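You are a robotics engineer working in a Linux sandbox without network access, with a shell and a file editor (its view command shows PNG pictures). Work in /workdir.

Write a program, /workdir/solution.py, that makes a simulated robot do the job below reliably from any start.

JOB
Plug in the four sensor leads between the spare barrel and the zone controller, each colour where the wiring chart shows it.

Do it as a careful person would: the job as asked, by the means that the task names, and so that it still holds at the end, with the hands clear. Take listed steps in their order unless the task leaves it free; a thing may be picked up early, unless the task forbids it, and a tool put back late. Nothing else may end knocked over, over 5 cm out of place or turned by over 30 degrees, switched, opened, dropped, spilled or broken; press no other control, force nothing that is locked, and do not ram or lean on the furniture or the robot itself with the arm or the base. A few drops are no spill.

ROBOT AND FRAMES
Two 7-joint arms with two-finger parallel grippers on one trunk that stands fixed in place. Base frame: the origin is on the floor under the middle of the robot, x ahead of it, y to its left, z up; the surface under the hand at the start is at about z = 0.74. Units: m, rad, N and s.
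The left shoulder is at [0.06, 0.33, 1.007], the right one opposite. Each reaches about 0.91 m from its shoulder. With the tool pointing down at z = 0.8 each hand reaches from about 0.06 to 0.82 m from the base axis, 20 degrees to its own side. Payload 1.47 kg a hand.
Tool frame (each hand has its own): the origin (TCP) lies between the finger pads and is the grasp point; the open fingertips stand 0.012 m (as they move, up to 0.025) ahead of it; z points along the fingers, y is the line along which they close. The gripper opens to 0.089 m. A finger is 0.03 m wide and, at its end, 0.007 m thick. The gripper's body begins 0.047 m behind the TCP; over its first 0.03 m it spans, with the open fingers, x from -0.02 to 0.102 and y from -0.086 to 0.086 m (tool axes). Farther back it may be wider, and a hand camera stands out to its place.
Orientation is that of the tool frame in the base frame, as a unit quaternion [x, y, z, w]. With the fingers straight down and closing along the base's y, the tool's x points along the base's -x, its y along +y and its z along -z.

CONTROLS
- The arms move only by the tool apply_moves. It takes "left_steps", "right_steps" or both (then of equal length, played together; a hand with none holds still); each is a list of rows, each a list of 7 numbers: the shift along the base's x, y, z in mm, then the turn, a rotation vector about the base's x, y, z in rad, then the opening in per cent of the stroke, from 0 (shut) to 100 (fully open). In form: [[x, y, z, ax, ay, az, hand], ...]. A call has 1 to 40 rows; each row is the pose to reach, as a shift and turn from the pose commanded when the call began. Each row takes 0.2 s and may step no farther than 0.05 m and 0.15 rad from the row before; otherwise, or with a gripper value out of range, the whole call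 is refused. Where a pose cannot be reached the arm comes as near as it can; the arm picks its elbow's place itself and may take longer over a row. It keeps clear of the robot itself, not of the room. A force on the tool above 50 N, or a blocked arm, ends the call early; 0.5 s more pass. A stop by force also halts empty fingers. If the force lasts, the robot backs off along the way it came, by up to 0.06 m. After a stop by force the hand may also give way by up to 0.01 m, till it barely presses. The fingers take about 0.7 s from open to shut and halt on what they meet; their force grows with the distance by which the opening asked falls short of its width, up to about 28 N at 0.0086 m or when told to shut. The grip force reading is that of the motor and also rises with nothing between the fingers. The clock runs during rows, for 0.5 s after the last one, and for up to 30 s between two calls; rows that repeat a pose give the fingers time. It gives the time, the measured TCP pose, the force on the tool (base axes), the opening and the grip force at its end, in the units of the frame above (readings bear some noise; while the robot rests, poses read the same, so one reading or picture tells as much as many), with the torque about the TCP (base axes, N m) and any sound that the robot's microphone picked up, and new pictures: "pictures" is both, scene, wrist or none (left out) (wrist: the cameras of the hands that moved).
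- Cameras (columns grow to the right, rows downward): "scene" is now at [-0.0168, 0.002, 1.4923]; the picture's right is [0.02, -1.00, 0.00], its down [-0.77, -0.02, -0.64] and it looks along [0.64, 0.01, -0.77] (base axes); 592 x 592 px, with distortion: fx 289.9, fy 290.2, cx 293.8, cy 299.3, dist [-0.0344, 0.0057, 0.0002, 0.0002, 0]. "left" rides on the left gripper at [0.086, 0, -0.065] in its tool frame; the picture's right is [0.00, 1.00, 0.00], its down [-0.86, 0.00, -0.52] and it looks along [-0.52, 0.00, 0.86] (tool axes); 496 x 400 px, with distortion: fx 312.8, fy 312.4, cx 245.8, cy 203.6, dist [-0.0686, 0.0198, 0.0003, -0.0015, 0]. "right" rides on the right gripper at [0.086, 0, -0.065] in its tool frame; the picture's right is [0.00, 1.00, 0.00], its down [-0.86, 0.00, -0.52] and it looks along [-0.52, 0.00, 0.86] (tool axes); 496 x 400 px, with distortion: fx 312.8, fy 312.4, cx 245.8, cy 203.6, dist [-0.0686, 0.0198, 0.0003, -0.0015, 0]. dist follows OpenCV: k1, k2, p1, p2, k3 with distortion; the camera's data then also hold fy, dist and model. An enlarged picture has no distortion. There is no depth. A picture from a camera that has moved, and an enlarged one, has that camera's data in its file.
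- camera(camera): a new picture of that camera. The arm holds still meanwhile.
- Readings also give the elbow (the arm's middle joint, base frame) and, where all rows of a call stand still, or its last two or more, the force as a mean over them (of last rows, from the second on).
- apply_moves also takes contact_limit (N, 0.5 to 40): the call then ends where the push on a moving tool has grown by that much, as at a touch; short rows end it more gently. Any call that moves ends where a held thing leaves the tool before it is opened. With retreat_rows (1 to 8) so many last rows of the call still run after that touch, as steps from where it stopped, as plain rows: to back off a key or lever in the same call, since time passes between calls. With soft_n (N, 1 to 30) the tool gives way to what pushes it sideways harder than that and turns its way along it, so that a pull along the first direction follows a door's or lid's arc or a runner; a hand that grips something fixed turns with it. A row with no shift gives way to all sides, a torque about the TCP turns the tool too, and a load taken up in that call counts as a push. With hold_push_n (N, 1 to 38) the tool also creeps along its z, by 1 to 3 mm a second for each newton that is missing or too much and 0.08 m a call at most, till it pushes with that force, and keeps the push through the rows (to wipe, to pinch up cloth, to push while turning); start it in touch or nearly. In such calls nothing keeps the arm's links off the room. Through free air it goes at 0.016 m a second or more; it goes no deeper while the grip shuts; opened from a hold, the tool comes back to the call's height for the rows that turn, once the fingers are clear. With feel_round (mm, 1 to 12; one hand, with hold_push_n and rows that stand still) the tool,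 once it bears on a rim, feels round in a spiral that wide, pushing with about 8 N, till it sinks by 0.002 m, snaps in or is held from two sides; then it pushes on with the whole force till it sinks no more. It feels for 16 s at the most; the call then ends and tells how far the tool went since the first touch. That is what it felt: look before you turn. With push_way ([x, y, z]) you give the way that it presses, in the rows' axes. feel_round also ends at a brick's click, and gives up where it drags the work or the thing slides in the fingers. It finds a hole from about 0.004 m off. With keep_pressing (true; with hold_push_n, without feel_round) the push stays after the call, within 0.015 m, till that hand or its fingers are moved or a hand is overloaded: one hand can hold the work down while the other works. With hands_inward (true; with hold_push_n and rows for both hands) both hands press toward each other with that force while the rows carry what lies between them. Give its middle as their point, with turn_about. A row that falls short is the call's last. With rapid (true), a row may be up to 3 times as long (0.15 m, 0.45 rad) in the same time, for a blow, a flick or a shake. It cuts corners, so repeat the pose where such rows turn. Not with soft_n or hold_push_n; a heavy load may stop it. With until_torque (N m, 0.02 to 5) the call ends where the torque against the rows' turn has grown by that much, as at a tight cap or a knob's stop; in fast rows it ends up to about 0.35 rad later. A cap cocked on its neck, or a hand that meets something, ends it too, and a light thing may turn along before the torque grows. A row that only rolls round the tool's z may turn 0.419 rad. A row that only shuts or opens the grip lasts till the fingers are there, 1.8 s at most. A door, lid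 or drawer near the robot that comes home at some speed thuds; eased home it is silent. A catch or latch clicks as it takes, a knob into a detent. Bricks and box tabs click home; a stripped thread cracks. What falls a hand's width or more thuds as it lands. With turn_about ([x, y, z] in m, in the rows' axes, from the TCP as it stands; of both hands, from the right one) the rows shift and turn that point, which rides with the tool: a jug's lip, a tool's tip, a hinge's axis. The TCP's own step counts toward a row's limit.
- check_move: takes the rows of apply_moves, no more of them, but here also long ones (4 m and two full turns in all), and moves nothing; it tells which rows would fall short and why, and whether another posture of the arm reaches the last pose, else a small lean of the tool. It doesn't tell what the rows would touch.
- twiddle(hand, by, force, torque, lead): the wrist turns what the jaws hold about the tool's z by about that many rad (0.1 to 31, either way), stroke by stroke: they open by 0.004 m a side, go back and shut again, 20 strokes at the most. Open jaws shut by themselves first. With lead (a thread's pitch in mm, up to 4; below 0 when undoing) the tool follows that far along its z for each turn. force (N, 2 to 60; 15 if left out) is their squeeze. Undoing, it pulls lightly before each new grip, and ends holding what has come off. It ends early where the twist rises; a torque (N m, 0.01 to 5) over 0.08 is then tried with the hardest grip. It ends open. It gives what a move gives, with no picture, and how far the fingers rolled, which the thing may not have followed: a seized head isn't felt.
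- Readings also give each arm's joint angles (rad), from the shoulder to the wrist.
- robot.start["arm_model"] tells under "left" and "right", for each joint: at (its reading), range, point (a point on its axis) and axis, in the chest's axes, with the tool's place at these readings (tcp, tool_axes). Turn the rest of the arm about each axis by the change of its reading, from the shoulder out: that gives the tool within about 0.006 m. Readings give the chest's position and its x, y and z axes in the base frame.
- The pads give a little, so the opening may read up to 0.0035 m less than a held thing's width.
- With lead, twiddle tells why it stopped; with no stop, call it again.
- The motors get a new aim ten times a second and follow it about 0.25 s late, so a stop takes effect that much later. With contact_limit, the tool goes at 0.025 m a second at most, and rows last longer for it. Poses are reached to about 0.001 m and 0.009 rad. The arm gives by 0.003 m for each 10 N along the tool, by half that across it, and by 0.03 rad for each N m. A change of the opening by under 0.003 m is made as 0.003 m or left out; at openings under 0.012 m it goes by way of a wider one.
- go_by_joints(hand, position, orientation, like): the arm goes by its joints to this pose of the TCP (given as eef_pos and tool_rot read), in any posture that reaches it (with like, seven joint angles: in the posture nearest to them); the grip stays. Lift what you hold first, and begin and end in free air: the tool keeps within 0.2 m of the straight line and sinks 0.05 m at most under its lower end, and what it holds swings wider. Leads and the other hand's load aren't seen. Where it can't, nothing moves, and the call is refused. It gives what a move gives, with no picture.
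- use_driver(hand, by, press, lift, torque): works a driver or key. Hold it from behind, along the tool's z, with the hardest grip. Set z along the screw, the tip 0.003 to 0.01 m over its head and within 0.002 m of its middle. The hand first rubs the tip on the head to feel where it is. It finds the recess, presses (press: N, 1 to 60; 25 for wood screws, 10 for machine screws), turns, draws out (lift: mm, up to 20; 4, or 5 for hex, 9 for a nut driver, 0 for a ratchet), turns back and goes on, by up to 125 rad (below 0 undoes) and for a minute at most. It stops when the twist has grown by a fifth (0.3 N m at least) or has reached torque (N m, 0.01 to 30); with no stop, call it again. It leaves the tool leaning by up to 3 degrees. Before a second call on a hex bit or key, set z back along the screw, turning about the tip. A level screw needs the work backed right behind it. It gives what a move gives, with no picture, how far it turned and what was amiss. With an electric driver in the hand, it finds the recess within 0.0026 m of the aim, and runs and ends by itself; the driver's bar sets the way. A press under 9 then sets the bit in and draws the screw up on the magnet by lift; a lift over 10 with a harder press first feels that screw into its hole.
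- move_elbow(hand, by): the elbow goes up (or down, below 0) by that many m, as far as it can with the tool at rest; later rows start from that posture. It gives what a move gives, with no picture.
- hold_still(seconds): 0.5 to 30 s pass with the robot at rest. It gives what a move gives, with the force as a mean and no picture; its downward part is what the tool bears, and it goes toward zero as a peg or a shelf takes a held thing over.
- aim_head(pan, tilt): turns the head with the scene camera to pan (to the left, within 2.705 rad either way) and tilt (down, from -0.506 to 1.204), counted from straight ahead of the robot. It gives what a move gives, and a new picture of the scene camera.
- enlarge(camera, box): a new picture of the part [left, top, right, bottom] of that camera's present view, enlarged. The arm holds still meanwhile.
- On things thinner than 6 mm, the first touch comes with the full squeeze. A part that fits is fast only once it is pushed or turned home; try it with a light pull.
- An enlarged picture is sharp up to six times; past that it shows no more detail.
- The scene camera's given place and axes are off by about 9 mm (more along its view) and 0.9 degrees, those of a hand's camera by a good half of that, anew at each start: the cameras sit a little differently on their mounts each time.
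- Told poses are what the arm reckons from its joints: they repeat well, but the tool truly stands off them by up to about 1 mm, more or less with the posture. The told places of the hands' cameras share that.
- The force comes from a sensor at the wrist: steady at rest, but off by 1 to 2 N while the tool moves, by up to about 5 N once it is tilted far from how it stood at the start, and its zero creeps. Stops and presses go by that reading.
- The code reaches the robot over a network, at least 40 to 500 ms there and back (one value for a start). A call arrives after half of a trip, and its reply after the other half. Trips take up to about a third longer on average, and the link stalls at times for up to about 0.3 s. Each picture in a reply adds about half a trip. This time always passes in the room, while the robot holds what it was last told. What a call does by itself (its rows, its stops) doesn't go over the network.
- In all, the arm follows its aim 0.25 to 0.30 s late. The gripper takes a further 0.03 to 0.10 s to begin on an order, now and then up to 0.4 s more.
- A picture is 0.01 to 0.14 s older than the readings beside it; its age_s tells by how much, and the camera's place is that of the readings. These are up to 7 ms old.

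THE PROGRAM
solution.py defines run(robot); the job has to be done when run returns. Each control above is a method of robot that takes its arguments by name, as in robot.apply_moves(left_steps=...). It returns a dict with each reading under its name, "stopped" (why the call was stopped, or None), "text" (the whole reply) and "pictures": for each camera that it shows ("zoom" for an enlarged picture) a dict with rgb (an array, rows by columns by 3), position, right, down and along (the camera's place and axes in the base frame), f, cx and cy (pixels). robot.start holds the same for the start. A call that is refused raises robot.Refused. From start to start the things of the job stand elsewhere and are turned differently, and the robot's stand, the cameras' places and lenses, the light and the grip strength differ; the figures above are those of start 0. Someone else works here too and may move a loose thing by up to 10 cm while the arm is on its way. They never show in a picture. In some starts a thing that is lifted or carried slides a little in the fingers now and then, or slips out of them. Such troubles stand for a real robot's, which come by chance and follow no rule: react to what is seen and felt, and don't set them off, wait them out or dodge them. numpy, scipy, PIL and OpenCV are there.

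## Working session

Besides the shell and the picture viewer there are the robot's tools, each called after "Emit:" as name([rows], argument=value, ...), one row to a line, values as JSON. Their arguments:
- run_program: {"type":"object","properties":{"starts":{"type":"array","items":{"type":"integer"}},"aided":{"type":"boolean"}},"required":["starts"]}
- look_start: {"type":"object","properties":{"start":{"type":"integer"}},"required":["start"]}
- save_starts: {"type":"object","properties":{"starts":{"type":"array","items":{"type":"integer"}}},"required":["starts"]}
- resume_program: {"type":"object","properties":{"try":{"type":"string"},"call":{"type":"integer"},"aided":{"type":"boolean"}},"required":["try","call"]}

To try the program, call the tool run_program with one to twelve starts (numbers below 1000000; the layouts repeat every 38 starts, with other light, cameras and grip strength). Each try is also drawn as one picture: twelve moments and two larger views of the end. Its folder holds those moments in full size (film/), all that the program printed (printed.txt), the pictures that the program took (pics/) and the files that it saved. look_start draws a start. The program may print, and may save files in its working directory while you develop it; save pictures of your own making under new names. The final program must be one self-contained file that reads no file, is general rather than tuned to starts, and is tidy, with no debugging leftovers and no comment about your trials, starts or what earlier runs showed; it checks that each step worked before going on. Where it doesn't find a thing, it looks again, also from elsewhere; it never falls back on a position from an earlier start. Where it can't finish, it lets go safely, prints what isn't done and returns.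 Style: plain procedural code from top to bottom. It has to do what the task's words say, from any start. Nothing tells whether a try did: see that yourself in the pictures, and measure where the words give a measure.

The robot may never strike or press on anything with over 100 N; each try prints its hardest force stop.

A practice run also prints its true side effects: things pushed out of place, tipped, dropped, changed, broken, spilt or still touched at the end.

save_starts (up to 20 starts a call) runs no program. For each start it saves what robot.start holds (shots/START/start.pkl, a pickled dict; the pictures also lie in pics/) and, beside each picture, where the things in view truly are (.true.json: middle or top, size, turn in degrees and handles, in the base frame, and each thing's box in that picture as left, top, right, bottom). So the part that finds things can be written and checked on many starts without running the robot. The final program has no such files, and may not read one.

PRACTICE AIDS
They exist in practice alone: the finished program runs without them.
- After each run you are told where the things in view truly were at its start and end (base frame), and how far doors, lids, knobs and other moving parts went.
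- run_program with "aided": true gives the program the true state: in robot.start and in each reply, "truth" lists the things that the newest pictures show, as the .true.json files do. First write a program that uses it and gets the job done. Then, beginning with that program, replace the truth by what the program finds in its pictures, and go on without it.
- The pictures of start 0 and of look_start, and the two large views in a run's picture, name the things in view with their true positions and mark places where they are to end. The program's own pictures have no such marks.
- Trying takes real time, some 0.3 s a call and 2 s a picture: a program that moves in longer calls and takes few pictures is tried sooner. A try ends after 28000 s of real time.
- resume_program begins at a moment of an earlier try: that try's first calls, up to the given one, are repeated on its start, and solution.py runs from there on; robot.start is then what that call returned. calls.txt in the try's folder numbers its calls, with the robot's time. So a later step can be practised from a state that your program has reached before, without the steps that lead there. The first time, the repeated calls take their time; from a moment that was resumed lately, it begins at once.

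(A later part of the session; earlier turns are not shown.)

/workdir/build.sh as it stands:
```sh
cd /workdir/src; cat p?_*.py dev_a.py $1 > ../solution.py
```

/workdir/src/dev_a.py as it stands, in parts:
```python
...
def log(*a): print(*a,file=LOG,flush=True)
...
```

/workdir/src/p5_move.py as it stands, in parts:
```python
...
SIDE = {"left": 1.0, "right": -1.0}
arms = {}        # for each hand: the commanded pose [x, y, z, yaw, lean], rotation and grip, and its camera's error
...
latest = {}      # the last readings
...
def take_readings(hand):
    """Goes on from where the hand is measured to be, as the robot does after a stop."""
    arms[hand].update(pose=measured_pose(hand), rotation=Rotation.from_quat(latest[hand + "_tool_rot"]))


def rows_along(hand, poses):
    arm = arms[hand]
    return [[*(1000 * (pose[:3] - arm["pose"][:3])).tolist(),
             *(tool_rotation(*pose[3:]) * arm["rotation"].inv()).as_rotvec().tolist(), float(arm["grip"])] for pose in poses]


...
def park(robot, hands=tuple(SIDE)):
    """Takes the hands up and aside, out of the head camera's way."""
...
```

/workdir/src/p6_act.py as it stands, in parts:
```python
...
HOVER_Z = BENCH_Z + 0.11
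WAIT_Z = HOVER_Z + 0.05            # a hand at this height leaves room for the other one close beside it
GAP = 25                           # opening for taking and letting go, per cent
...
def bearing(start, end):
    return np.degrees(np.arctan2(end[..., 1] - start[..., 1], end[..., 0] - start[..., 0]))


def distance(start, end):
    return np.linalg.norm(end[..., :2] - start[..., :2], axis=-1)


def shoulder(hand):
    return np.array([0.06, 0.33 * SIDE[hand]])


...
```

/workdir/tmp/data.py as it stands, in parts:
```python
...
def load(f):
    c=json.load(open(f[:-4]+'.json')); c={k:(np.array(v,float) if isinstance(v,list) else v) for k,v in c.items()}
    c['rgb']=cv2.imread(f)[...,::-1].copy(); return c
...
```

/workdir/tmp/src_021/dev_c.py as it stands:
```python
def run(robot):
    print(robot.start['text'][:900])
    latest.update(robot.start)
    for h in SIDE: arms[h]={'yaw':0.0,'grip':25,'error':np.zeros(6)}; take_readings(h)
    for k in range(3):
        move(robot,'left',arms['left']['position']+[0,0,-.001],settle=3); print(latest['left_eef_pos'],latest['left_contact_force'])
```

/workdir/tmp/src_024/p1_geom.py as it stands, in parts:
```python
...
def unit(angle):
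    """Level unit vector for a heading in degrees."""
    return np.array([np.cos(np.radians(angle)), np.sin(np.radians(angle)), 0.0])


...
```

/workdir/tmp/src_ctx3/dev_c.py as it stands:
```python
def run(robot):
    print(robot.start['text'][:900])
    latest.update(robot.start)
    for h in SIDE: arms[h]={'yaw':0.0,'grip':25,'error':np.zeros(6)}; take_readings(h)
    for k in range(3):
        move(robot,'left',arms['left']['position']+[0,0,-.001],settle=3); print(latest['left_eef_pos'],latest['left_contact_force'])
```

```bash
cd /workdir && for s in 0 29 17 5 7 4; do echo "=== $s"; cut -c1-230 runs/027_start$s/log.txt | grep -E "call|FAILED|out of reach|stopped in|REFUSED" | grep -v "FAILED take" | sed 's/approached as far as the arm can//' | cut -c1-200; done
```

```text
=== 0
0 call 18 rC 1.84 right(0.463 0.091 -90) left(0.419 0.092 270) (0.553 0.101 -90)
    28 l  [0.4084, 0.1249, 0.868] -115 -5 -0 o 0.0221  left hand out of reach, : row 15 (row 15: the arm would meet the other arm; short by 0.006 m and 0.07 rad)
  FAILED look_closely
1 call 41 rL 2.07 left (0.491 0.330 196) (0.494 0.040 1) (0.461 0.345 186)
2 call 62 rC 2.00 left(0.432 0.112 291) right(0.513 0.103 -88) (0.392 0.122 291)
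3 call 127 yC 1.81 left(0.464 -0.046 80) right(0.421 -0.041 -279) (0.584 -0.066 80)
4 call 187 wL 1.74 right (0.588 -0.233 18) (0.505 -0.042 1) (0.393 -0.323 -22)
5 call 206 wC 1.44 right(0.438 -0.094 -303) left(0.514 -0.121 73) (0.388 -0.114 -303)
    216 l  [0.4998, -0.0814, 0.8642] 68 -6 0 o 0.0227  left hand out of reach, : row 18 (row 18: the arm would meet the other arm; short by 0.01 m and 0.017 rad)
  FAILED look_closely
6 call 231 wC 1.80 right(0.438 -0.093 -308) left(0.511 -0.119 57) (0.378 -0.103 -308)
    241 l  [0.4922, -0.0449, 0.8713] 50 -4 0 o 0.0227  left hand out of reach, : row 18 (row 18: joint 1 at its end (1 is at the shoulder); short by 0.008 m and 0.017 rad) stopped in row 19 (left ha
  FAILED look_closely
7 call 256 wL 1.92 right (0.360 -0.309 9) (0.488 0.001 1) (0.375 -0.294 -21)
8 call 275 wL 2.08 right (0.350 -0.295 -220) (0.596 -0.117 1) (0.365 -0.310 -230)
9 call 298 wL 2.36 right (0.384 -0.332 7) (0.447 0.016 1) (0.429 -0.317 -3)
10 call 317 wC 1.85 right(0.399 -0.065 -275) left(0.499 -0.144 102) (0.349 -0.105 -275)
11 call 382 gR 1.41 left (0.634 0.381 0)
  FAILED lower
12 call 392 gR 1.63 left (0.629 0.361 0)
13 call 403 gL 1.24 left (0.563 0.395 25) (0.467 0.046 1) (0.383 0.350 15)
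14 call 422 gC 0.96 right(0.470 0.108 -88) left(0.374 0.142 283) (0.500 0.138 -88)
    434 l  [0.3776, 0.1379, 0.8497] -83 -6 0 o 0.0224  left hand out of reach, : row 2 (row 2: the arm would meet the other arm; short by 0.003 m and 0.052 rad)
  FAILED look_closely
15 call 447 gC 1.25 right(0.468 0.108 -86) left(0.379 0.131 261) (0.518 0.138 -86)
    459 l  [0.38, 0.1315, 0.8502] -100 -6 -0 o 0.0224  left hand out of reach, : row 1 (row 1: the arm would meet the other arm; short by 0.003 m and 0.052 rad)
  FAILED look_closely
16 call 474 gL 1.44 left (0.436 0.361 181) (0.440 0.084 1) (0.436 0.391 181)
=== 29
0 call 18 wL 1.99 right (0.337 -0.254 -41) (0.584 0.003 1) (0.382 -0.224 -41)
1 call 37 wC 1.84 right(0.499 -0.019 -324) left(0.566 -0.072 55) (0.419 -0.059 -324)
    48 l  [0.5582, -0.0567, 0.8549] 54 -6 -0 o 0.022  left hand out of reach, : row 18 (row 18: joint 1 at its end (1 is at the shoulder); short by 0.018 m and 0.017 rad)
  FAILED look_closely
    62 r  [0.3142, -0.4296, 1.0397] -29 -1 -0 o 0.0216  right hand out of reach, : row 12 (row 12: joint 3, 7 at its end (1 is at the shoulder); short by 0.011 m and 0.14 rad)
2 call 66 wC 1.97 left(0.499 -0.017 33) right(0.564 -0.071 46) (0.459 -0.007 33)
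3 call 121 gR 1.97 left (0.634 0.220 0)
4 call 132 gL 1.86 left (0.595 0.248 315) (0.545 0.278 1) (0.520 -0.037 175)
5 call 153 gC 1.39 right(0.481 0.182 -294) left(0.560 0.211 74) (0.421 0.162 -294)
    163 l  [0.5143, 0.2465, 0.8876] 56 -1 -5 o 0.022  stopped in row 12 (right hand): the force on the tool passed its limit at 68 N (the readings are from after the stop) (hand on the other arm); the
  FAILED look_closely
6 call 178 gC 1.76 right(0.479 0.185 -308) left(0.554 0.211 61) (0.389 0.165 -308)
    188 l  [0.5184, 0.2464, 0.8743] 46 -1 -5 o 0.022  stopped in row 12 (right hand): the force on the tool passed its limit at 71 N (the readings are from after the stop) (hand on the other arm); the
  FAILED look_closely
7 call 203 rC 2.07 right(0.436 0.201 -75) left(0.393 0.190 288) (0.536 0.121 -75)
8 call 263 gL 1.73 left (0.511 0.124 74) (0.458 0.304 1) (0.481 0.004 4)
    280 l  [0.3643, 0.2961, 0.9934] 3 -0 1 o 0.0224  left hand out of reach, : row 7 (row 7: joint 1, 7 at its end (1 is at the shoulder); short by 0.024 m and 0.017 rad)
9 call 284 yL 1.95 right (0.466 -0.249 -116) (0.458 -0.267 1) (0.601 0.021 -26)
10 call 303 yC 1.56 left(0.453 -0.137 263) right(0.497 -0.203 -109) (0.393 -0.107 263)
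11 call 366 gL 1.55 right (0.327 0.011 -37) (0.544 -0.253 1) (0.372 0.011 -147)
12 call 387 gC 1.33 right(0.433 -0.189 -25) left(0.539 -0.166 -63) (0.403 -0.189 -25)
    396 l  [0.5184, -0.1134, 0.8669] -58 -6 -0 o 0.0216  left hand out of reach, : row 19 (row 19: joint 1 at its end (1 is at the shoulder); short by 0.024 m and 0.035 rad)
  FAILED look_closely
13 call 410 gC 1.61 right(0.431 -0.190 -18) left(0.538 -0.167 -55) (0.401 -0.200 -18)
    419 l  [0.5174, -0.1133, 0.8679] -50 -6 -0 o 0.0216  left hand out of reach, : row 19 (row 19: joint 1 at its end (1 is at the shoulder); short by 0.025 m and 0.035 rad)
  FAILED look_closely
14 call 433 gL 1.68 right (0.341 -0.006 -159) (0.494 -0.287 1) (0.386 -0.006 -159)
15 call 452 gL 1.88 right (0.378 -0.001 -155) (0.508 -0.229 1) (0.378 0.044 -155)
16 call 471 gC 1.81 right(0.412 -0.171 -31) left(0.514 -0.146 -72) (0.392 -0.161 -31)
=== 17
0 call 18 gL 2.69 right (0.273 0.327 -245) (0.422 0.216 1) (0.228 -0.063 -215)
    27 r cont6 [0.3084, 0.272, 1.0607] 114 -0 -0 o 0.0037  right hand out of reach, : row 12 (row 12: the arm is stretched; short by 0.015 m and 0.0 rad)
1 call 40 wL 2.41 left (0.255 -0.187 12) (0.324 0.065 1) (0.390 -0.247 12)
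2 call 59 wC 2.37 right(0.312 -0.011 -257) left(0.403 -0.038 118) (0.272 -0.041 -257)
3 call 118 gL 1.88 left (0.192 -0.006 180) (0.379 0.325 1) (0.267 0.009 160)
4 call 139 gL 2.08 left (0.228 0.024 -61) (0.372 0.273 1) (0.258 -0.021 -21)
5 call 160 gC 2.16 right(0.318 0.222 -290) left(0.347 0.088 90) (0.218 0.092 -290)
  FAILED lower
    189 r  [0.3023, -0.4116, 1.0386] -27 -0 -0 o 0.0223  right hand out of reach, : row 18 (row 18: joint 3, 7 at its end (1 is at the shoulder); short by 0.012 m and 0.105 rad)
6 call 193 rC 2.22 right(0.309 0.129 -114) left(0.256 0.141 255) (0.379 0.129 -114)
7 call 253 gC 1.98 right(0.319 0.225 -295) left(0.345 0.087 90) (0.219 0.085 -295)
  FAILED look_closely
    277 r  [0.3017, -0.4126, 1.039] -27 -1 0 o 0.0217  right hand out of reach, : row 18 (row 18: joint 3, 7 at its end (1 is at the shoulder); short by 0.012 m and 0.122 rad)
8 call 281 gL 2.13 right (0.208 -0.008 -245) (0.333 0.253 1) (0.253 -0.038 -195)
    291 r cont6 [0.331, 0.2411, 1.0913] 162 0 0 o 0.0031  right hand out of reach, : row 10 (row 10: the arm is stretched; short by 0.012 m and 0.035 rad)
9 call 304 gC 1.92 left(0.306 0.107 75) right(0.277 0.240 -283) (0.426 0.307 75)
10 call 361 yL 1.19 right (0.354 -0.339 -123) (0.322 0.272 1) (0.249 -0.039 -193)
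    370 r cont6 [0.3212, 0.2339, 1.1112] 172 -0 -0 o 0.0015  right hand out of reach, : row 25 (row 25: the arm is stretched; short by 0.018 m and 0.035 rad)
11 call 380 yC 0.86 right(0.318 -0.116 -280) left(0.352 -0.098 92) (0.228 -0.126 -280)
  FAILED look_closely
12 call 404 yL 1.40 left (0.252 -0.328 -64) (0.350 0.348 1) (0.327 0.017 -4)
    412 l cont6 [0.2825, -0.2416, 1.1222] -64 0 0 o 0.0028  left hand out of reach, : row 15 (row 15: joint 7 at its end (1 is at the shoulder); short by 0.009 m and 0.0 rad)
13 call 422 yL 1.87 left (0.212 -0.346 281) (0.323 0.035 1) (0.212 -0.286 161)
    431 l cont6 [0.2524, -0.3089, 1.0277] -81 -0 -0 o 0.0028  left hand out of reach, : row 10 (row 10: the arm is stretched; short by 0.011 m and 0.0 rad)
14 call 444 yL 2.08 left (0.220 -0.347 274) (0.316 0.189 1) (0.220 -0.137 164)
    453 l cont6 [0.252, -0.3173, 1.0092] -92 0 0 o 0.0028  left hand out of reach, : row 9 (row 9: the arm is stretched; short by 0.01 m and 0.0 rad)
15 call 466 yL 2.30 left (0.230 -0.340 245) (0.357 0.195 1) (0.215 -0.115 155)
    475 l cont6 [0.2599, -0.3062, 1.0279] -118 -0 -0 o 0.0025  left hand out of reach, : row 10 (row 10: the arm is stretched; short by 0.01 m and 0.0 rad)
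16 call 488 yL 2.50 left (0.191 -0.336 246) (0.315 -0.273 1) (0.221 0.054 196)
=== 5
    15 r  [0.4502, -0.2865, 0.9616] -0 -15 -0 o 0.0888  right hand out of reach, : row 3 (row 3: joint 1, 7 at its end (1 is at the shoulder); short by 0.013 m and 0.017 rad)
0 call 20 wL 1.74 right (0.537 -0.283 -184) (0.530 0.038 1) (0.507 -0.268 -184)
1 call 43 wC 1.51 right(0.490 -0.027 -286) left(0.564 -0.045 90) (0.400 -0.027 -286)
    53 l  [0.5614, -0.0408, 0.8513] 89 -6 -0 o 0.0218  left hand out of reach, : row 18 (row 18: joint 1 at its end (1 is at the shoulder); short by 0.006 m and 0.017 rad)
  FAILED look_closely
2 call 70 wC 1.71 right(0.487 -0.024 -295) left(0.559 -0.039 59) (0.397 -0.014 -295)
3 call 131 gL 1.44 left (0.584 0.305 250) (0.480 0.060 1) (0.539 0.395 170)
  FAILED look_closely
4 call 141 gL 1.67 left (0.589 0.321 74) (0.554 -0.064 1) (0.529 0.276 4)
    152 l cont6 [0.5496, 0.0239, 1.1281] 23 0 -0 o 0.003  left hand out of reach, : row 12 (row 12: joint 1 at its end (1 is at the shoulder); short by 0.011 m and 0.035 rad)
5 call 164 rC 1.70 right(0.412 0.077 -77) left(0.369 0.068 283) (0.532 0.117 -77)
6 call 222 gL 1.77 left (0.589 0.321 60) (0.457 0.002 1) (0.574 0.321 -20)
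  FAILED lower
7 call 233 gL 1.82 left (0.574 0.294 67) (0.461 0.041 1) (0.424 0.339 7)
  FAILED lower
8 call 248 gL 2.07 left (0.571 0.288 256) (0.421 -0.011 1) (0.496 0.288 166)
9 call 269 gC 0.88 left(0.391 0.229 40) right(0.497 0.124 -102) (0.371 0.219 40)
  FAILED look_closely
10 call 275 gC 1.23 left(0.391 0.229 40) right(0.497 0.124 -102) (0.371 0.219 40)
  FAILED look_closely
11 call 281 gC 1.27 left(0.408 0.246 234) right(0.497 0.124 -102) (0.408 0.276 234)
12 call 342 yC 0.87 left(0.424 -0.068 74) right(0.381 -0.059 -285) (0.544 -0.098 74)
13 call 405 END []
=== 7
0 call 18 wL 2.40 right (0.308 -0.407 -174) (0.374 0.235 1) (0.353 -0.077 -184)
    28 r cont6 [0.3715, 0.2126, 1.1038] 177 0 0 o 0.0029  right hand out of reach, : row 27 (row 27: the arm is stretched; short by 0.004 m and 0.0 rad)
1 call 39 wL 2.43 right (0.308 -0.414 -176) (0.384 0.195 1) (0.353 -0.114 -186)
2 call 60 wC 1.93 right(0.351 0.133 -279) left(0.433 0.091 98) (0.251 0.113 -279)
3 call 120 gR 1.56 left (0.485 0.088 -0)
4 call 131 gL 1.25 right (0.449 0.133 -35) (0.413 0.033 1) (0.284 0.313 25)
5 call 150 gC 0.89 left(0.352 0.095 267) right(0.428 0.134 -99) (0.302 0.125 267)
    160 r  [0.4235, 0.1129, 0.8559] -96 -6 0 o 0.0221  right hand out of reach, : row 19 (row 19: the arm would meet the other arm; short by 0.023 m and 0.052 rad)
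  FAILED look_closely
6 call 175 gC 1.25 left(0.351 0.094 271) right(0.428 0.134 -98) (0.301 0.114 271)
    185 r  [0.4196, 0.0961, 0.8634] -92 -6 0 o 0.0221  right hand out of reach, : row 18 (row 18: the arm would meet the other arm; short by 0.007 m and 0.017 rad)
  FAILED look_closely
7 call 198 gL 1.50 right (0.268 0.305 20) (0.448 0.069 1) (0.253 0.305 40)
8 call 217 gC 1.30 left(0.368 0.110 281) right(0.440 0.172 -86) (0.298 0.120 281)
9 call 274 rC 0.87 right(0.302 0.063 -75) left(0.260 0.054 286) (0.412 0.113 -75)
10 call 333 yC 0.83 left(0.315 -0.088 91) right(0.277 -0.095 -260) (0.415 -0.108 91)
11 call 389 END []
=== 4
0 call 18 gL 1.74 left (0.422 0.299 250) (0.532 -0.061 1) (0.377 0.209 210)
1 call 39 gC 1.53 right(0.527 0.011 -62) left(0.431 -0.003 321) (0.597 0.011 -62)
    52 l  [0.4342, -0.0102, 0.8498] -58 -6 -0 o 0.0225  left hand out of reach, : row 4 (row 4: the arm would meet the other arm; short by 0.003 m and 0.122 rad)
  FAILED look_closely
2 call 67 gC 1.49 left(0.435 -0.010 283) right(0.528 0.009 -66) (0.375 -0.000 283)
    114 r hold9 feel5 [0.6252, -0.2321, 0.7965] -0 -4 -1 o 0.0127  the right tool went since the first touch: [0.0083, -0.0005, -0.0023] stopped in row 2 (right hand): it sank and bears again, or is h
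3 call 137 rC 1.23 left(0.445 0.110 228) right(0.470 0.096 -103) (0.365 0.220 228)
4 call 198 yC 1.23 left(0.427 -0.116 108) right(0.386 -0.131 -252) (0.507 -0.116 108)
5 call 262 wL 1.18 right (0.580 -0.323 3) (0.455 -0.016 1) (0.415 -0.323 -7)
6 call 281 wC 0.82 left(0.476 -0.091 85) right(0.389 -0.098 -295) (0.536 -0.121 85)
7 call 344 END []
```

View /workdir/runs/027_start11/maps.png

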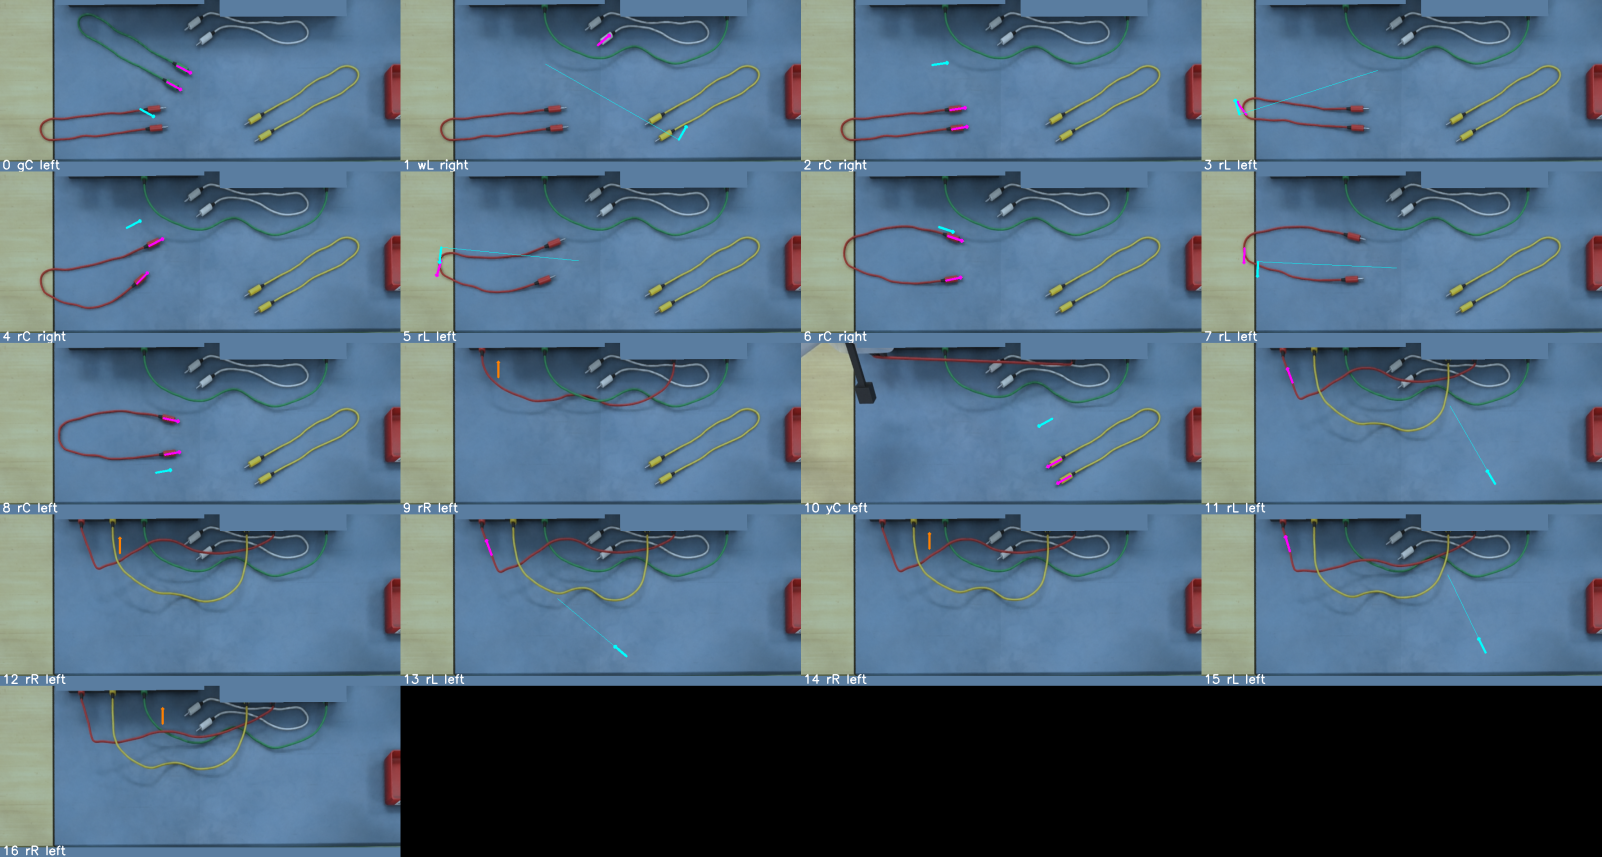

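View /workdir/runs/027_start17/maps.png

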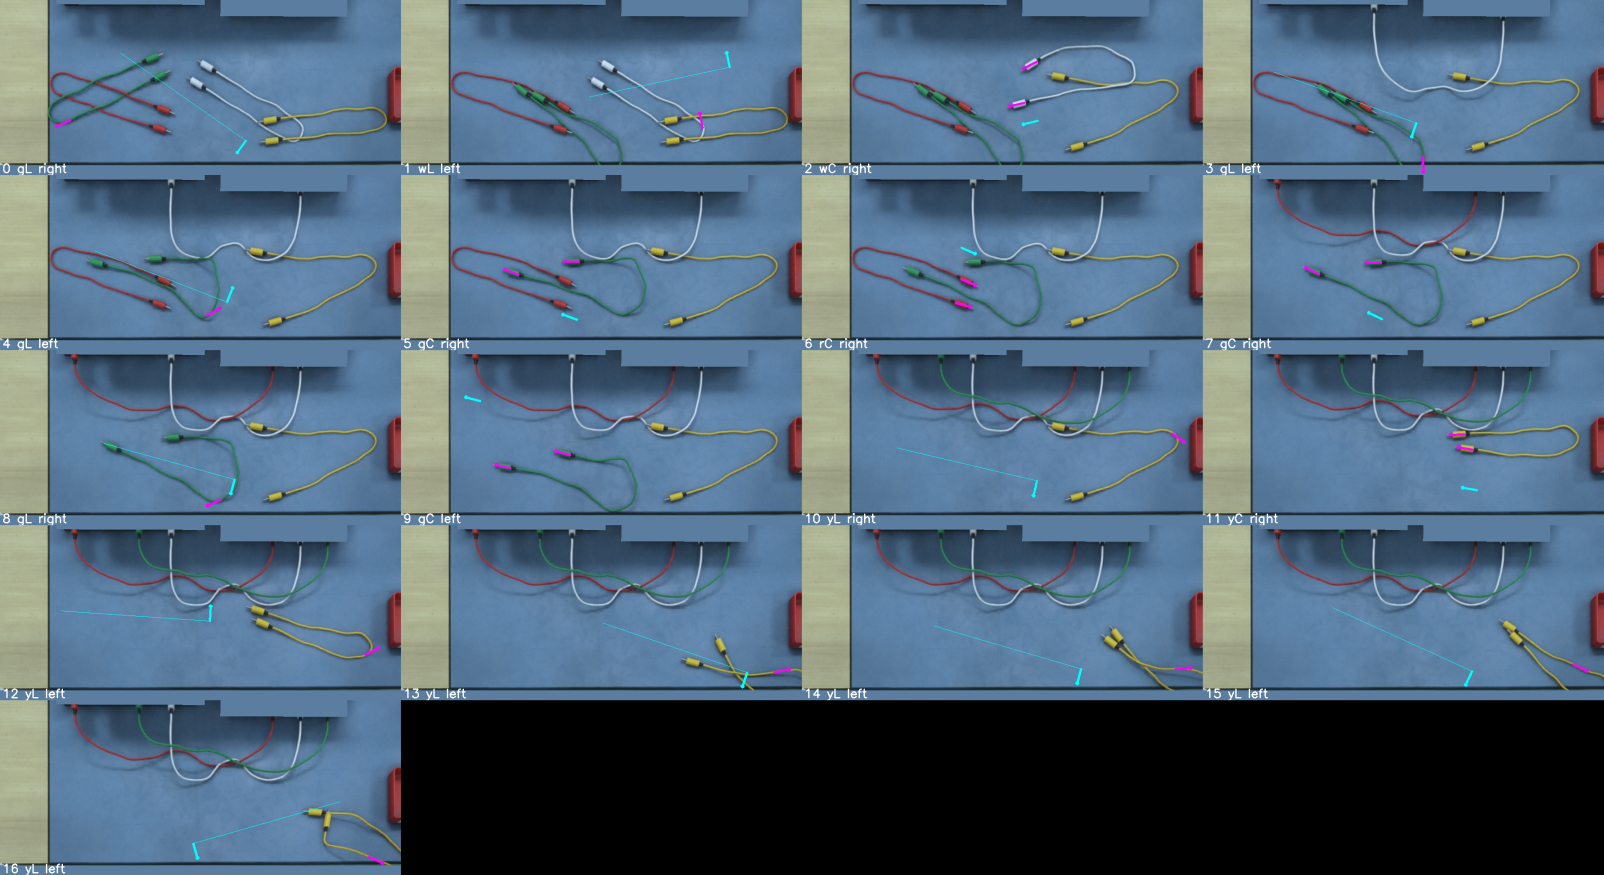

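View /workdir/runs/027_start29/maps.png

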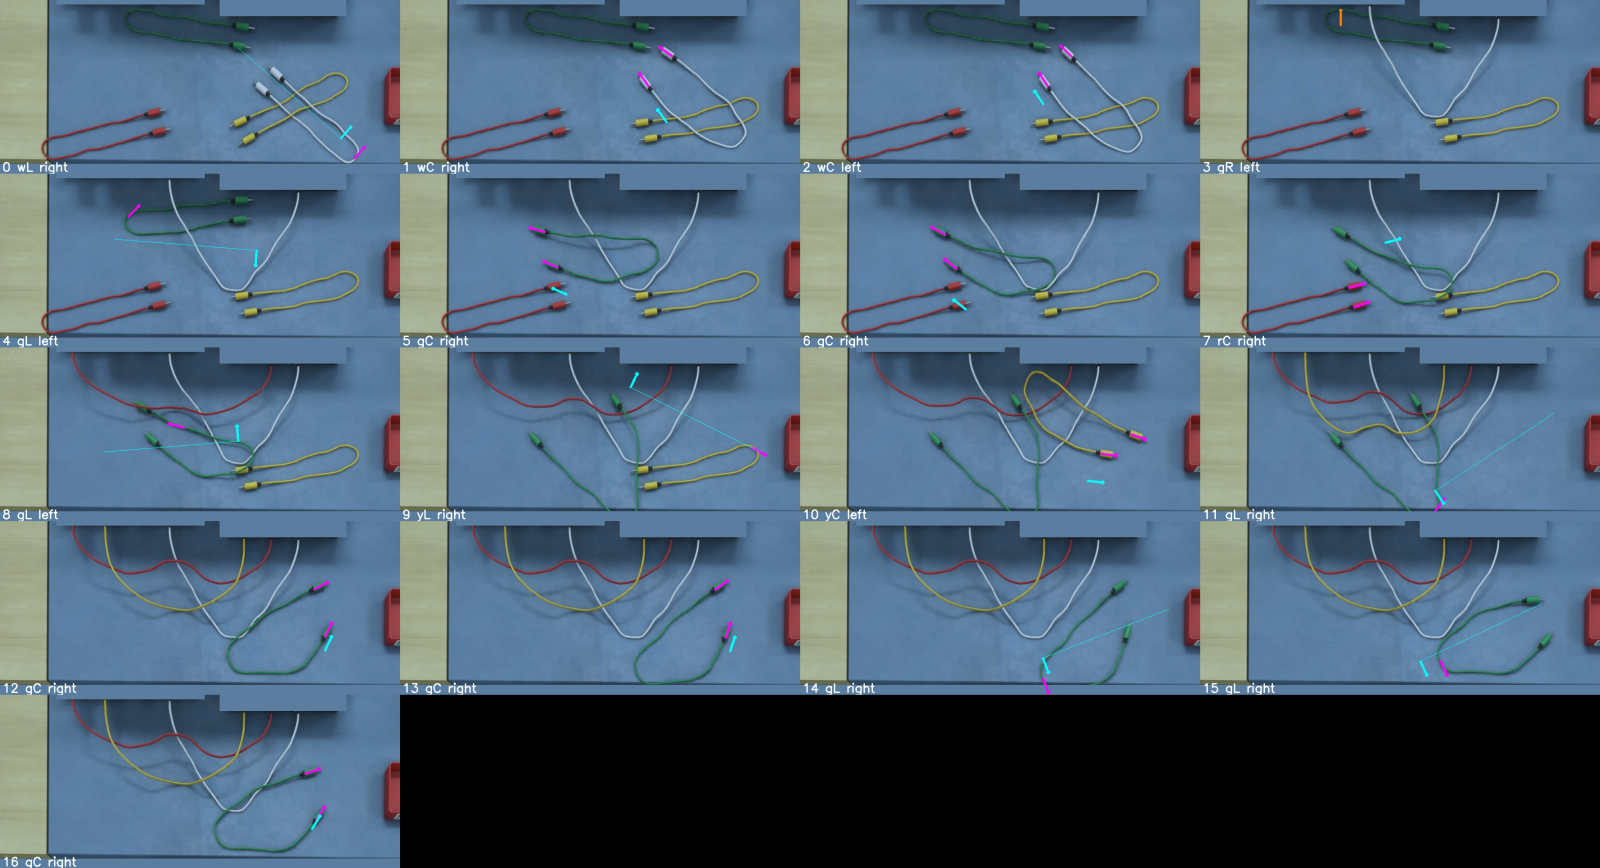

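```bash
cd /workdir
cp -r src tmp/src_027; ls runs/027_start29 | head -30; head -c 1200 runs/027_start29/calls.txt; python3 -c "
import pickle,glob,numpy as np
np.set_printoptions(precision=3,suppress=True)
f=glob.glob('shots/*/start.pkl')[0]; s=pickle.load(open(f,'rb'))
m=s['arm_model']['left']
print(m)
"
```

```text
calls.txt
film
film.png
log.txt
maps.png
pics
press.pkl
printed.txt
solution.py
state0.pkl
state1.pkl
state10.pkl
state11.pkl
state12.pkl
state13.pkl
state14.pkl
state15.pkl
state16.pkl
state2.pkl
state3.pkl
state4.pkl
state5.pkl
state6.pkl
state7.pkl
state8.pkl
state9.pkl
1 1.6 s apply_moves
2 4.2 s apply_moves
3 5.9 s aim_head
4 12.1 s apply_moves
5 12.6 s camera
6 16.4 s apply_moves
7 17.0 s camera
8 19.4 s apply_moves
9 22.2 s apply_moves
10 26.7 s apply_moves
11 27.2 s camera
12 31.0 s apply_moves
13 31.5 s camera
14 34.5 s apply_moves
15 38.0 s apply_moves
16 38.4 s enlarge
17 39.2 s enlarge
18 39.9 s enlarge
19 46.1 s apply_moves
20 46.6 s camera
21 48.0 s apply_moves
22 51.8 s apply_moves
23 54.7 s apply_moves
24 56.4 s apply_moves
25 60.8 s apply_moves
26 73.8 s apply_moves
27 84.2 s apply_moves
28 88.8 s apply_moves
29 93.4 s apply_moves
30 95.4 s apply_moves
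31 98.4 s apply_moves
32 99.9 s apply_moves
33 102.0 s apply_moves
34 103.7 s apply_moves
35 106.2 s apply_moves
36 106.7 s enlarge
37 107.4 s enlarge
38 115.1 s apply_moves
39 119.5 s apply_moves
40 123.8 s apply_moves
41 124.3 s camera
42 125.9 s apply_moves
43 129.7 s apply_moves
44 132.6 s apply_moves
45 134.0 s apply_moves
46 138.3 s apply_moves
47 143.8 s apply_moves
48 149.2 s apply_moves
49 151.3 s apply_moves
50 154.9 s apply_moves
51 156.1 s apply_moves
52 158.2 s go_by_joints
53 159.5 s apply_moves
54 164.8 s apply_moves
55 168.4 s apply_moves
56 171.4 s apply_moves
57 172.8{'at': [1.10828, -0.49602, -0.41818, 1.96384, -0.1953, 1.63642, -2.41885], 'range': [[-3.05433, 3.05433], [-2.02458, 2.05949], [-3.05433, 3.05433], [-0.05236, 3.15905], [-3.05433, 3.05433], [-1.65806, 3.10669], [-3.05433, 3.05433]], 'point': [[0.06, 0.33, 0.0], [0.06, 0.33, 0.0], [-0.0022, 0.4548, 0.2577], [0.0357, 0.4266, 0.2805], [0.2982, 0.215, 0.3786], [0.2982, 0.215, 0.3786], [0.3552, 0.1647, 0.2815]], 'axis': [[0.0, 0.0, -1.0], [0.895, 0.4461, 0.0], [0.2123, -0.4259, -0.8795], [0.6585, 0.7274, -0.1933], [-0.7483, 0.6602, -0.0648], [0.6616, 0.7499, 0.0004], [0.0002, -0.0008, 1.0]], 'slides': [False, False, False, False, False, False, False], 'tcp': [0.3551, 0.1649, 0.1317], 'tool_axes': [[-1.0, 0.0002, 0.0002], [0.0002, 1.0, 0.0008], [-0.0002, 0.0008, -1.0]]}
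```

```bash
cd /workdir && cat src/dev_c.py; ls runs | tail -14; cat runs/026_start*/log.txt | head -20 | cut -c1-400; grep -n "def waiting_spot" -A22 tmp/src_024/p*.py | head -60
```

```text
def run(robot):
    latest.update(robot.start)
    for hand in SIDE:
        arms[hand] = {"pose": np.zeros(5), "grip": 0, "error": np.zeros(6)}
        take_readings(hand)
    park(robot)
    arms['right']['grip']=GAP
    Z=0.93
    for yl,yr in ((90,-270),(270,-90),(180,-180),(0,0),(90,60),(-20,-50)):
      for dz in (0.05,0.083,0.13):
        park(robot)
        c=np.array([.40,0.0,Z])
        move(robot,'left',c+[0,0,dz],yl,6.0,settle=2)
        out=[]
        for d in (180,-150,-120,-90,-60,-30,0):
            u=unit(d)
            s=c+u*[.2,.3,0] if abs(u[1])>.1 else c+u*.22+[0,-.15,0]
            ok=move(robot,'right',c+[0,-.3,0],yr,6.0) 
            poses=[np.r_[c+u*.24,yr,6]]+[np.r_[c+u*r,yr,6] for r in np.arange(.23,.03,-.01)]
            if d in (0,180): poses=[np.r_[c+u*.2+[0,-.15,0],yr,6]]+[np.r_[c+u*r,yr,6] for r in np.arange(.2,.03,-.01)]
            r=robot.check_move(right_steps=rows_along('right',poses))
            m=re.search(r'row (\d+): (.*?)[;)]',r['text'])
            if m:
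                P=poses[int(m[1])-1]; out.append('%d:%.0f(%.0f)%s'%(d,100*distance(c,P),100*arm_gap(np.r_[c[:2],yl],P[[0,1,3]]),'' if 'other arm' in m[2] else m[2][:12]))
            else: out.append('%d:-'%d)
        log(yl,yr,dz,ok,*out)
024_start5
024_start7
025_start13
026_start13
027_start0
027_start11
027_start17
027_start2
027_start24
027_start28
027_start29
027_start4
027_start5
027_start7
90 -270 0.05 True 180:11(8) -150:8(7) -120:7(4) -90:7(1) -60:7(4) -30:8(3) 0:9(2)
90 -270 0.083 True 180:9(6) -150:8(7) -120:8(4) -90:9(3) -60:8(4) -30:9(4) 0:9(2)
90 -270 0.13 True 180:9(6) -150:8(7) -120:10(6) -90:13(7) -60:11(7) -30:8(3) 0:9(2)
270 -90 0.05 True 180:13(5) -150:9(5) -120:9(5) -90:9(3) -60:8(4) -30:8(7) 0:10(6)
270 -90 0.083 True 180:9(3) -150:9(5) -120:9(5) -90:10(4) -60:10(6) -30:9(8) 0:10(6)
270 -90 0.13 True 180:8(3) -150:9(5) -120:9(5) -90:10(4) -60:11(7) -30:9(8) 0:10(6)
180 -180 0.05 True 180:12(5) -150:9(5) -120:8(7) -90:9(9) -60:9(8) -30:7(4) 0:8(2)
180 -180 0.083 True 180:10(4) -150:9(5) -120:9(8) -90:9(9) -60:9(8) -30:8(4) 0:9(3)
180 -180 0.13 True 180:10(4) -150:10(6) -120:9(8) -90:8(8) -60:9(8) -30:10(6) 0:15(6)
0 0 0.05 True 180:11(5) -150:7(4) -120:8(7) -90:8(8) -60:8(7) -30:9(5) 0:9(3)
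0 0 0.083 True 180:10(4) -150:8(4) -120:8(7) -90:8(8) -60:9(8) -30:9(5) 0:12(6)
0 0 0.13 True 180:13(7) -150:10(6) -120:8(7) -90:8(8) -60:9(8) -30:9(5) 0:12(6)
90 60 0.05 True 180:10(7) -150:7(6) -120:7(4) -90:7(1) -60:7(4) -30:24(14)joint 7 at i 0:25(15)joint 7 at i
90 60 0.083 True 180:8(6) -150:7(6) -120:6(3) -90:10(4) -60:9(5) -30:24(14)joint 7 at i 0:25(15)joint 7 at i
90 60 0.13 True 180:10(7) -150:7(6) -120:8(4) -90:13(7) -60:12(8) -30:24(14)joint 7 at i 0:25(15)joint 7 at i
-20 -50 0.05 True 180:13(8) -150:9(7) -120:9(6) -90:9(6) -60:9(4) -30:9(4) 0:9(6)
-20 -50 0.083 True 180:10(5) -150:8(6) -120:9(6) -90:9(6) -60:9(4) -30:10(5) 0:11(7)
-20 -50 0.13 True 180:13(8) -150:8(6) -120:9(6) -90:10(7) -60:9(4) -30:10(5) 0:12(7)
```

```bash
cd /workdir && cat > src/dev_c.py <<'E'
import time
def chk(robot,*legs,step=0.05):
    poses={h:arms[h]['pose'] for h in SIDE}; paths={h:[] for h in SIDE}
    for goals in legs:
        n=int(max(max(abs(g[3]-poses[h][3])/40,np.linalg.norm(g[:3]-poses[h][:3])/step) for h,g in goals.items()))+1
        for h in SIDE: paths[h]+=list(np.linspace(poses[h],goals.get(h,poses[h]),n+1)[1:])
        poses.update(goals)
    t=robot.check_move(**{h+'_steps':rows_along(h,paths[h]) for h in SIDE})['text']
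    m=re.search(r'(left|right) hand would.*?row (\d+): (.*?)[;)]',t)
    return (m[1],paths[m[1]][int(m[2])-1],m[3],t) if m else None
def run(robot):
    latest.update(robot.start)
    first=abs(robot.start['left_eef_pos'][0]-.3528)<.001
    for hand in SIDE:
        arms[hand] = {"pose": np.zeros(5), "grip": GAP, "error": np.zeros(6)}
        take_readings(hand)
    park(robot)
    log(latest['left_joint angles'],latest['right_joint angles'])
    S=shoulder('left')
    if first:
        for z in (0.767,1.09):
            for az in (-85,-70,-55,-40,-25,-10,10):
                out=[]
                for rel in (-15,20,90,180,270,340,365):
                    P=lambda r,z: np.r_[S+r*unit(az)[:2],z,az+rel,3]
                    r=chk(robot,{'left':P(.42,max(z,.85))},{'left':P(.42,z)},{'left':P(.76,z)},step=.03)
                    out.append('-' if r is None else '%.2f%s'%(distance(S,r[1]),r[2].replace('joint ','j').replace('the arm ','')[:7]))
                log(z,az,*out)
        for az in (-60,-30,0,25):
            out=[]
            for rel in (-15,20,90,180,270,340,365):
                P=lambda r,z: np.r_[S+r*unit(az)[:2],z,az+rel,0]
                r=chk(robot,{'left':P(.3,.85)},{'left':P(.3,.767)},{'left':P(.1,.767)},step=.02)
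                out.append('-' if r is None else '%.2f%s'%(distance(S,r[1]),r[2].replace('joint ','j').replace('the arm ','')[:22]))
            log('near',az,*out)
        return
    C=[('right',(0.553,0.101,-90),(0.419,0.092,270)),('right',(0.388,-0.114,-303),(0.514,-0.121,73)),('right',(0.500,0.138,-88),(0.374,0.142,283)),
       ('right',(0.419,-0.059,-324),(0.566,-0.072,55)),('right',(0.421,0.162,-294),(0.560,0.211,74)),('right',(0.403,-0.189,-25),(0.539,-0.166,-63)),
       ('right',(0.400,-0.027,-286),(0.564,-0.045,90)),('left',(0.302,0.125,267),(0.428,0.134,-99)),('right',(0.597,0.011,-62),(0.434,-0.010,302)),
       ('right',(0.563,0.088,-86),(0.408,0.067,273)),('left',(0.382,0.092,296),(0.513,0.087,-85)),('left',(0.373,0.104,319),(0.512,0.128,-55)),
       ('right',(0.445,0.142,-81),(0.303,0.098,279)),
       ('left',(0.600,-0.024,123),(0.486,-0.071,-237)),('left',(0.584,-0.066,80),(0.421,-0.041,-279)),('left',(0.392,0.122,291),(0.513,0.103,-88)),
       ('right',(0.412,0.113,-75),(0.260,0.054,286)),('right',(0.349,-0.105,-275),(0.499,-0.144,102))]
    def fore(l,r):
        pts=[np.array([p[:2]+k*unit(bearing(p,shoulder(h)))[:2] for k in np.arange(0,.3,.01)]) for h,p in zip(SIDE,(l,r))]
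        return distance(pts[0][:,None],pts[1]).min()
    for f,w,g in C:
        s='left' if f=='right' else 'right'; w=np.array(w); g=np.array(g); out=[]
        t=time.time()
        for dz in (0.05,0.0):
          for k in (0,.02,.04,.06,.08,.10):
            W=np.r_[w[0],w[1]+k*SIDE[f],HOVER_Z+dz,w[2],6]; G=np.r_[g[:2],HOVER_Z,g[2],6]
            r=chk(robot,{f:W},{s:G+[0,.15*SIDE[s],0,0,0]},{s:G},{s:G-[0,0,.083,0,0]},step=.09)
            out.append('%.0f%s'%(100*fore(**{f[0]:W,s[0]:G}),'+' if r is None else r[0][0]+r[2].replace('joint ','j').replace('the arm would ','')[:4]))
            if r is None: break
          out.append('|')
        r=chk(robot,{f:np.r_[w[:2],WAIT_Z,w[2],6]},{s:G},{s:G-[0,0,.083,0,0]},step=.09)
        log(f,w,g,'direct',r and (r[1].round(2),r[2][:25]),*out,'%.0fs'%(time.time()-t))
E
./build.sh dev_c.py
```

```text
(no output)
```

Emit:
run_program(starts=[0,28], aided=true)

```text
start 0: the program ran to its end; ended at 34 s after 128 calls; force stops 0; side effects: none; picture: runs/028_start0/film.png
truly, at the start (base frame, m): red sensor lead middle [0.45, 0.225, 0.743]; red sensor plug middle [0.425, 0.077, 0.746], turned 120.0 degrees; red sensor plug middle [0.469, 0.076, 0.746], turned 176.0 degrees; yellow sensor lead middle [0.432, -0.174, 0.743]; yellow sensor plug middle [0.428, -0.025, 0.746], turned 169.0 degrees; yellow sensor plug middle [0.472, -0.03, 0.746], turned 168.0 degrees; green sensor lead middle [0.64, 0.283, 0.743]; green sensor plug middle [0.595, 0.148, 0.746], turned 117.0 degrees; green sensor plug middle [0.635, 0.131, 0.746], turned 68.0 degrees; white sensor lead middle [0.569, -0.123, 0.743]; white sensor plug middle [0.512, 0.015, 0.746], turned -177.0 degrees; white sensor plug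 middle [0.555, 0.026, 0.746], turned 30.0 degrees
truly, at the end (base frame, m): red sensor lead middle [0.45, 0.225, 0.743]; red sensor plug middle [0.425, 0.077, 0.746], turned 120.0 degrees; red sensor plug middle [0.469, 0.076, 0.746], turned 176.0 degrees; yellow sensor lead middle [0.432, -0.174, 0.743]; yellow sensor plug middle [0.428, -0.025, 0.746], turned 169.0 degrees; yellow sensor plug middle [0.472, -0.03, 0.746], turned 168.0 degrees; green sensor lead middle [0.64, 0.283, 0.743]; green sensor plug middle [0.595, 0.148, 0.746], turned 117.0 degrees; green sensor plug middle [0.635, 0.131, 0.746], turned 68.0 degrees; white sensor lead middle [0.569, -0.123, 0.743]; white sensor plug middle [0.512, 0.015, 0.746], turned -177.0 degrees; white sensor plug middle [0.555, 0.026, 0.746], turned 30.0 degrees; brass die middle [0.51, -0.617, 0.848], turned -90.0 degrees; red scrap tray middle [0.475, -0.432, 0.755], turned -90.0 degrees; knurled die nut middle [0.51, -0.617, 0.811], turned -90.0 degrees; red tape gun middle [0.539, 0.662, 0.769], turned 5.0 degrees

start 28: the program ran to its end; ended at 36 s after 236 calls; force stops 0; side effects: none; picture: runs/028_start28/film.png
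truly, at the start (base frame, m): red sensor lead middle [0.43, 0.199, 0.743]; red sensor plug middle [0.413, 0.05, 0.746], turned 123.0 degrees; red sensor plug middle [0.457, 0.052, 0.746], turned 179.0 degrees; yellow sensor lead middle [0.415, -0.193, 0.743]; yellow sensor plug middle [0.365, -0.052, 0.746], turned -172.0 degrees; yellow sensor plug middle [0.408, -0.044, 0.746], turned -173.0 degrees; green sensor lead middle [0.627, 0.118, 0.743]; green sensor plug middle [0.612, -0.03, 0.746], turned 171.0 degrees; green sensor plug middle [0.656, -0.028, 0.746], turned 24.0 degrees; white sensor lead middle [0.582, -0.168, 0.743]; white sensor plug middle [0.481, -0.06, 0.746], turned -150.0 degrees; white sensor plug middle [0.515, -0.033, 0.746], turned -166.0 degrees; red scrap tray middle [0.475, -0.482, 0.755], turned -90.0 degrees
truly, at the end (base frame, m): red sensor lead middle [0.43, 0.199, 0.743]; red sensor plug middle [0.413, 0.05, 0.746], turned 123.0 degrees; red sensor plug middle [0.457, 0.052, 0.746], turned 179.0 degrees; yellow sensor lead middle [0.415, -0.193, 0.743]; yellow sensor plug middle [0.365, -0.052, 0.746], turned -172.0 degrees; yellow sensor plug middle [0.408, -0.044, 0.746], turned -173.0 degrees; green sensor lead middle [0.627, 0.118, 0.743]; green sensor plug middle [0.612, -0.03, 0.746], turned 171.0 degrees; green sensor plug middle [0.656, -0.028, 0.746], turned 24.0 degrees; white sensor lead middle [0.582, -0.168, 0.743]; white sensor plug middle [0.481, -0.06, 0.746], turned -150.0 degrees; white sensor plug middle [0.515, -0.033, 0.746], turned -166.0 degrees; red scrap tray middle [0.475, -0.482, 0.755], turned -90.0 degrees; brass die middle [0.51, -0.667, 0.848], turned -90.0 degrees; knurled die nut middle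 [0.51, -0.667, 0.811], turned -90.0 degrees; red tape gun middle [0.539, 0.612, 0.769], turned 5.0 degrees
```

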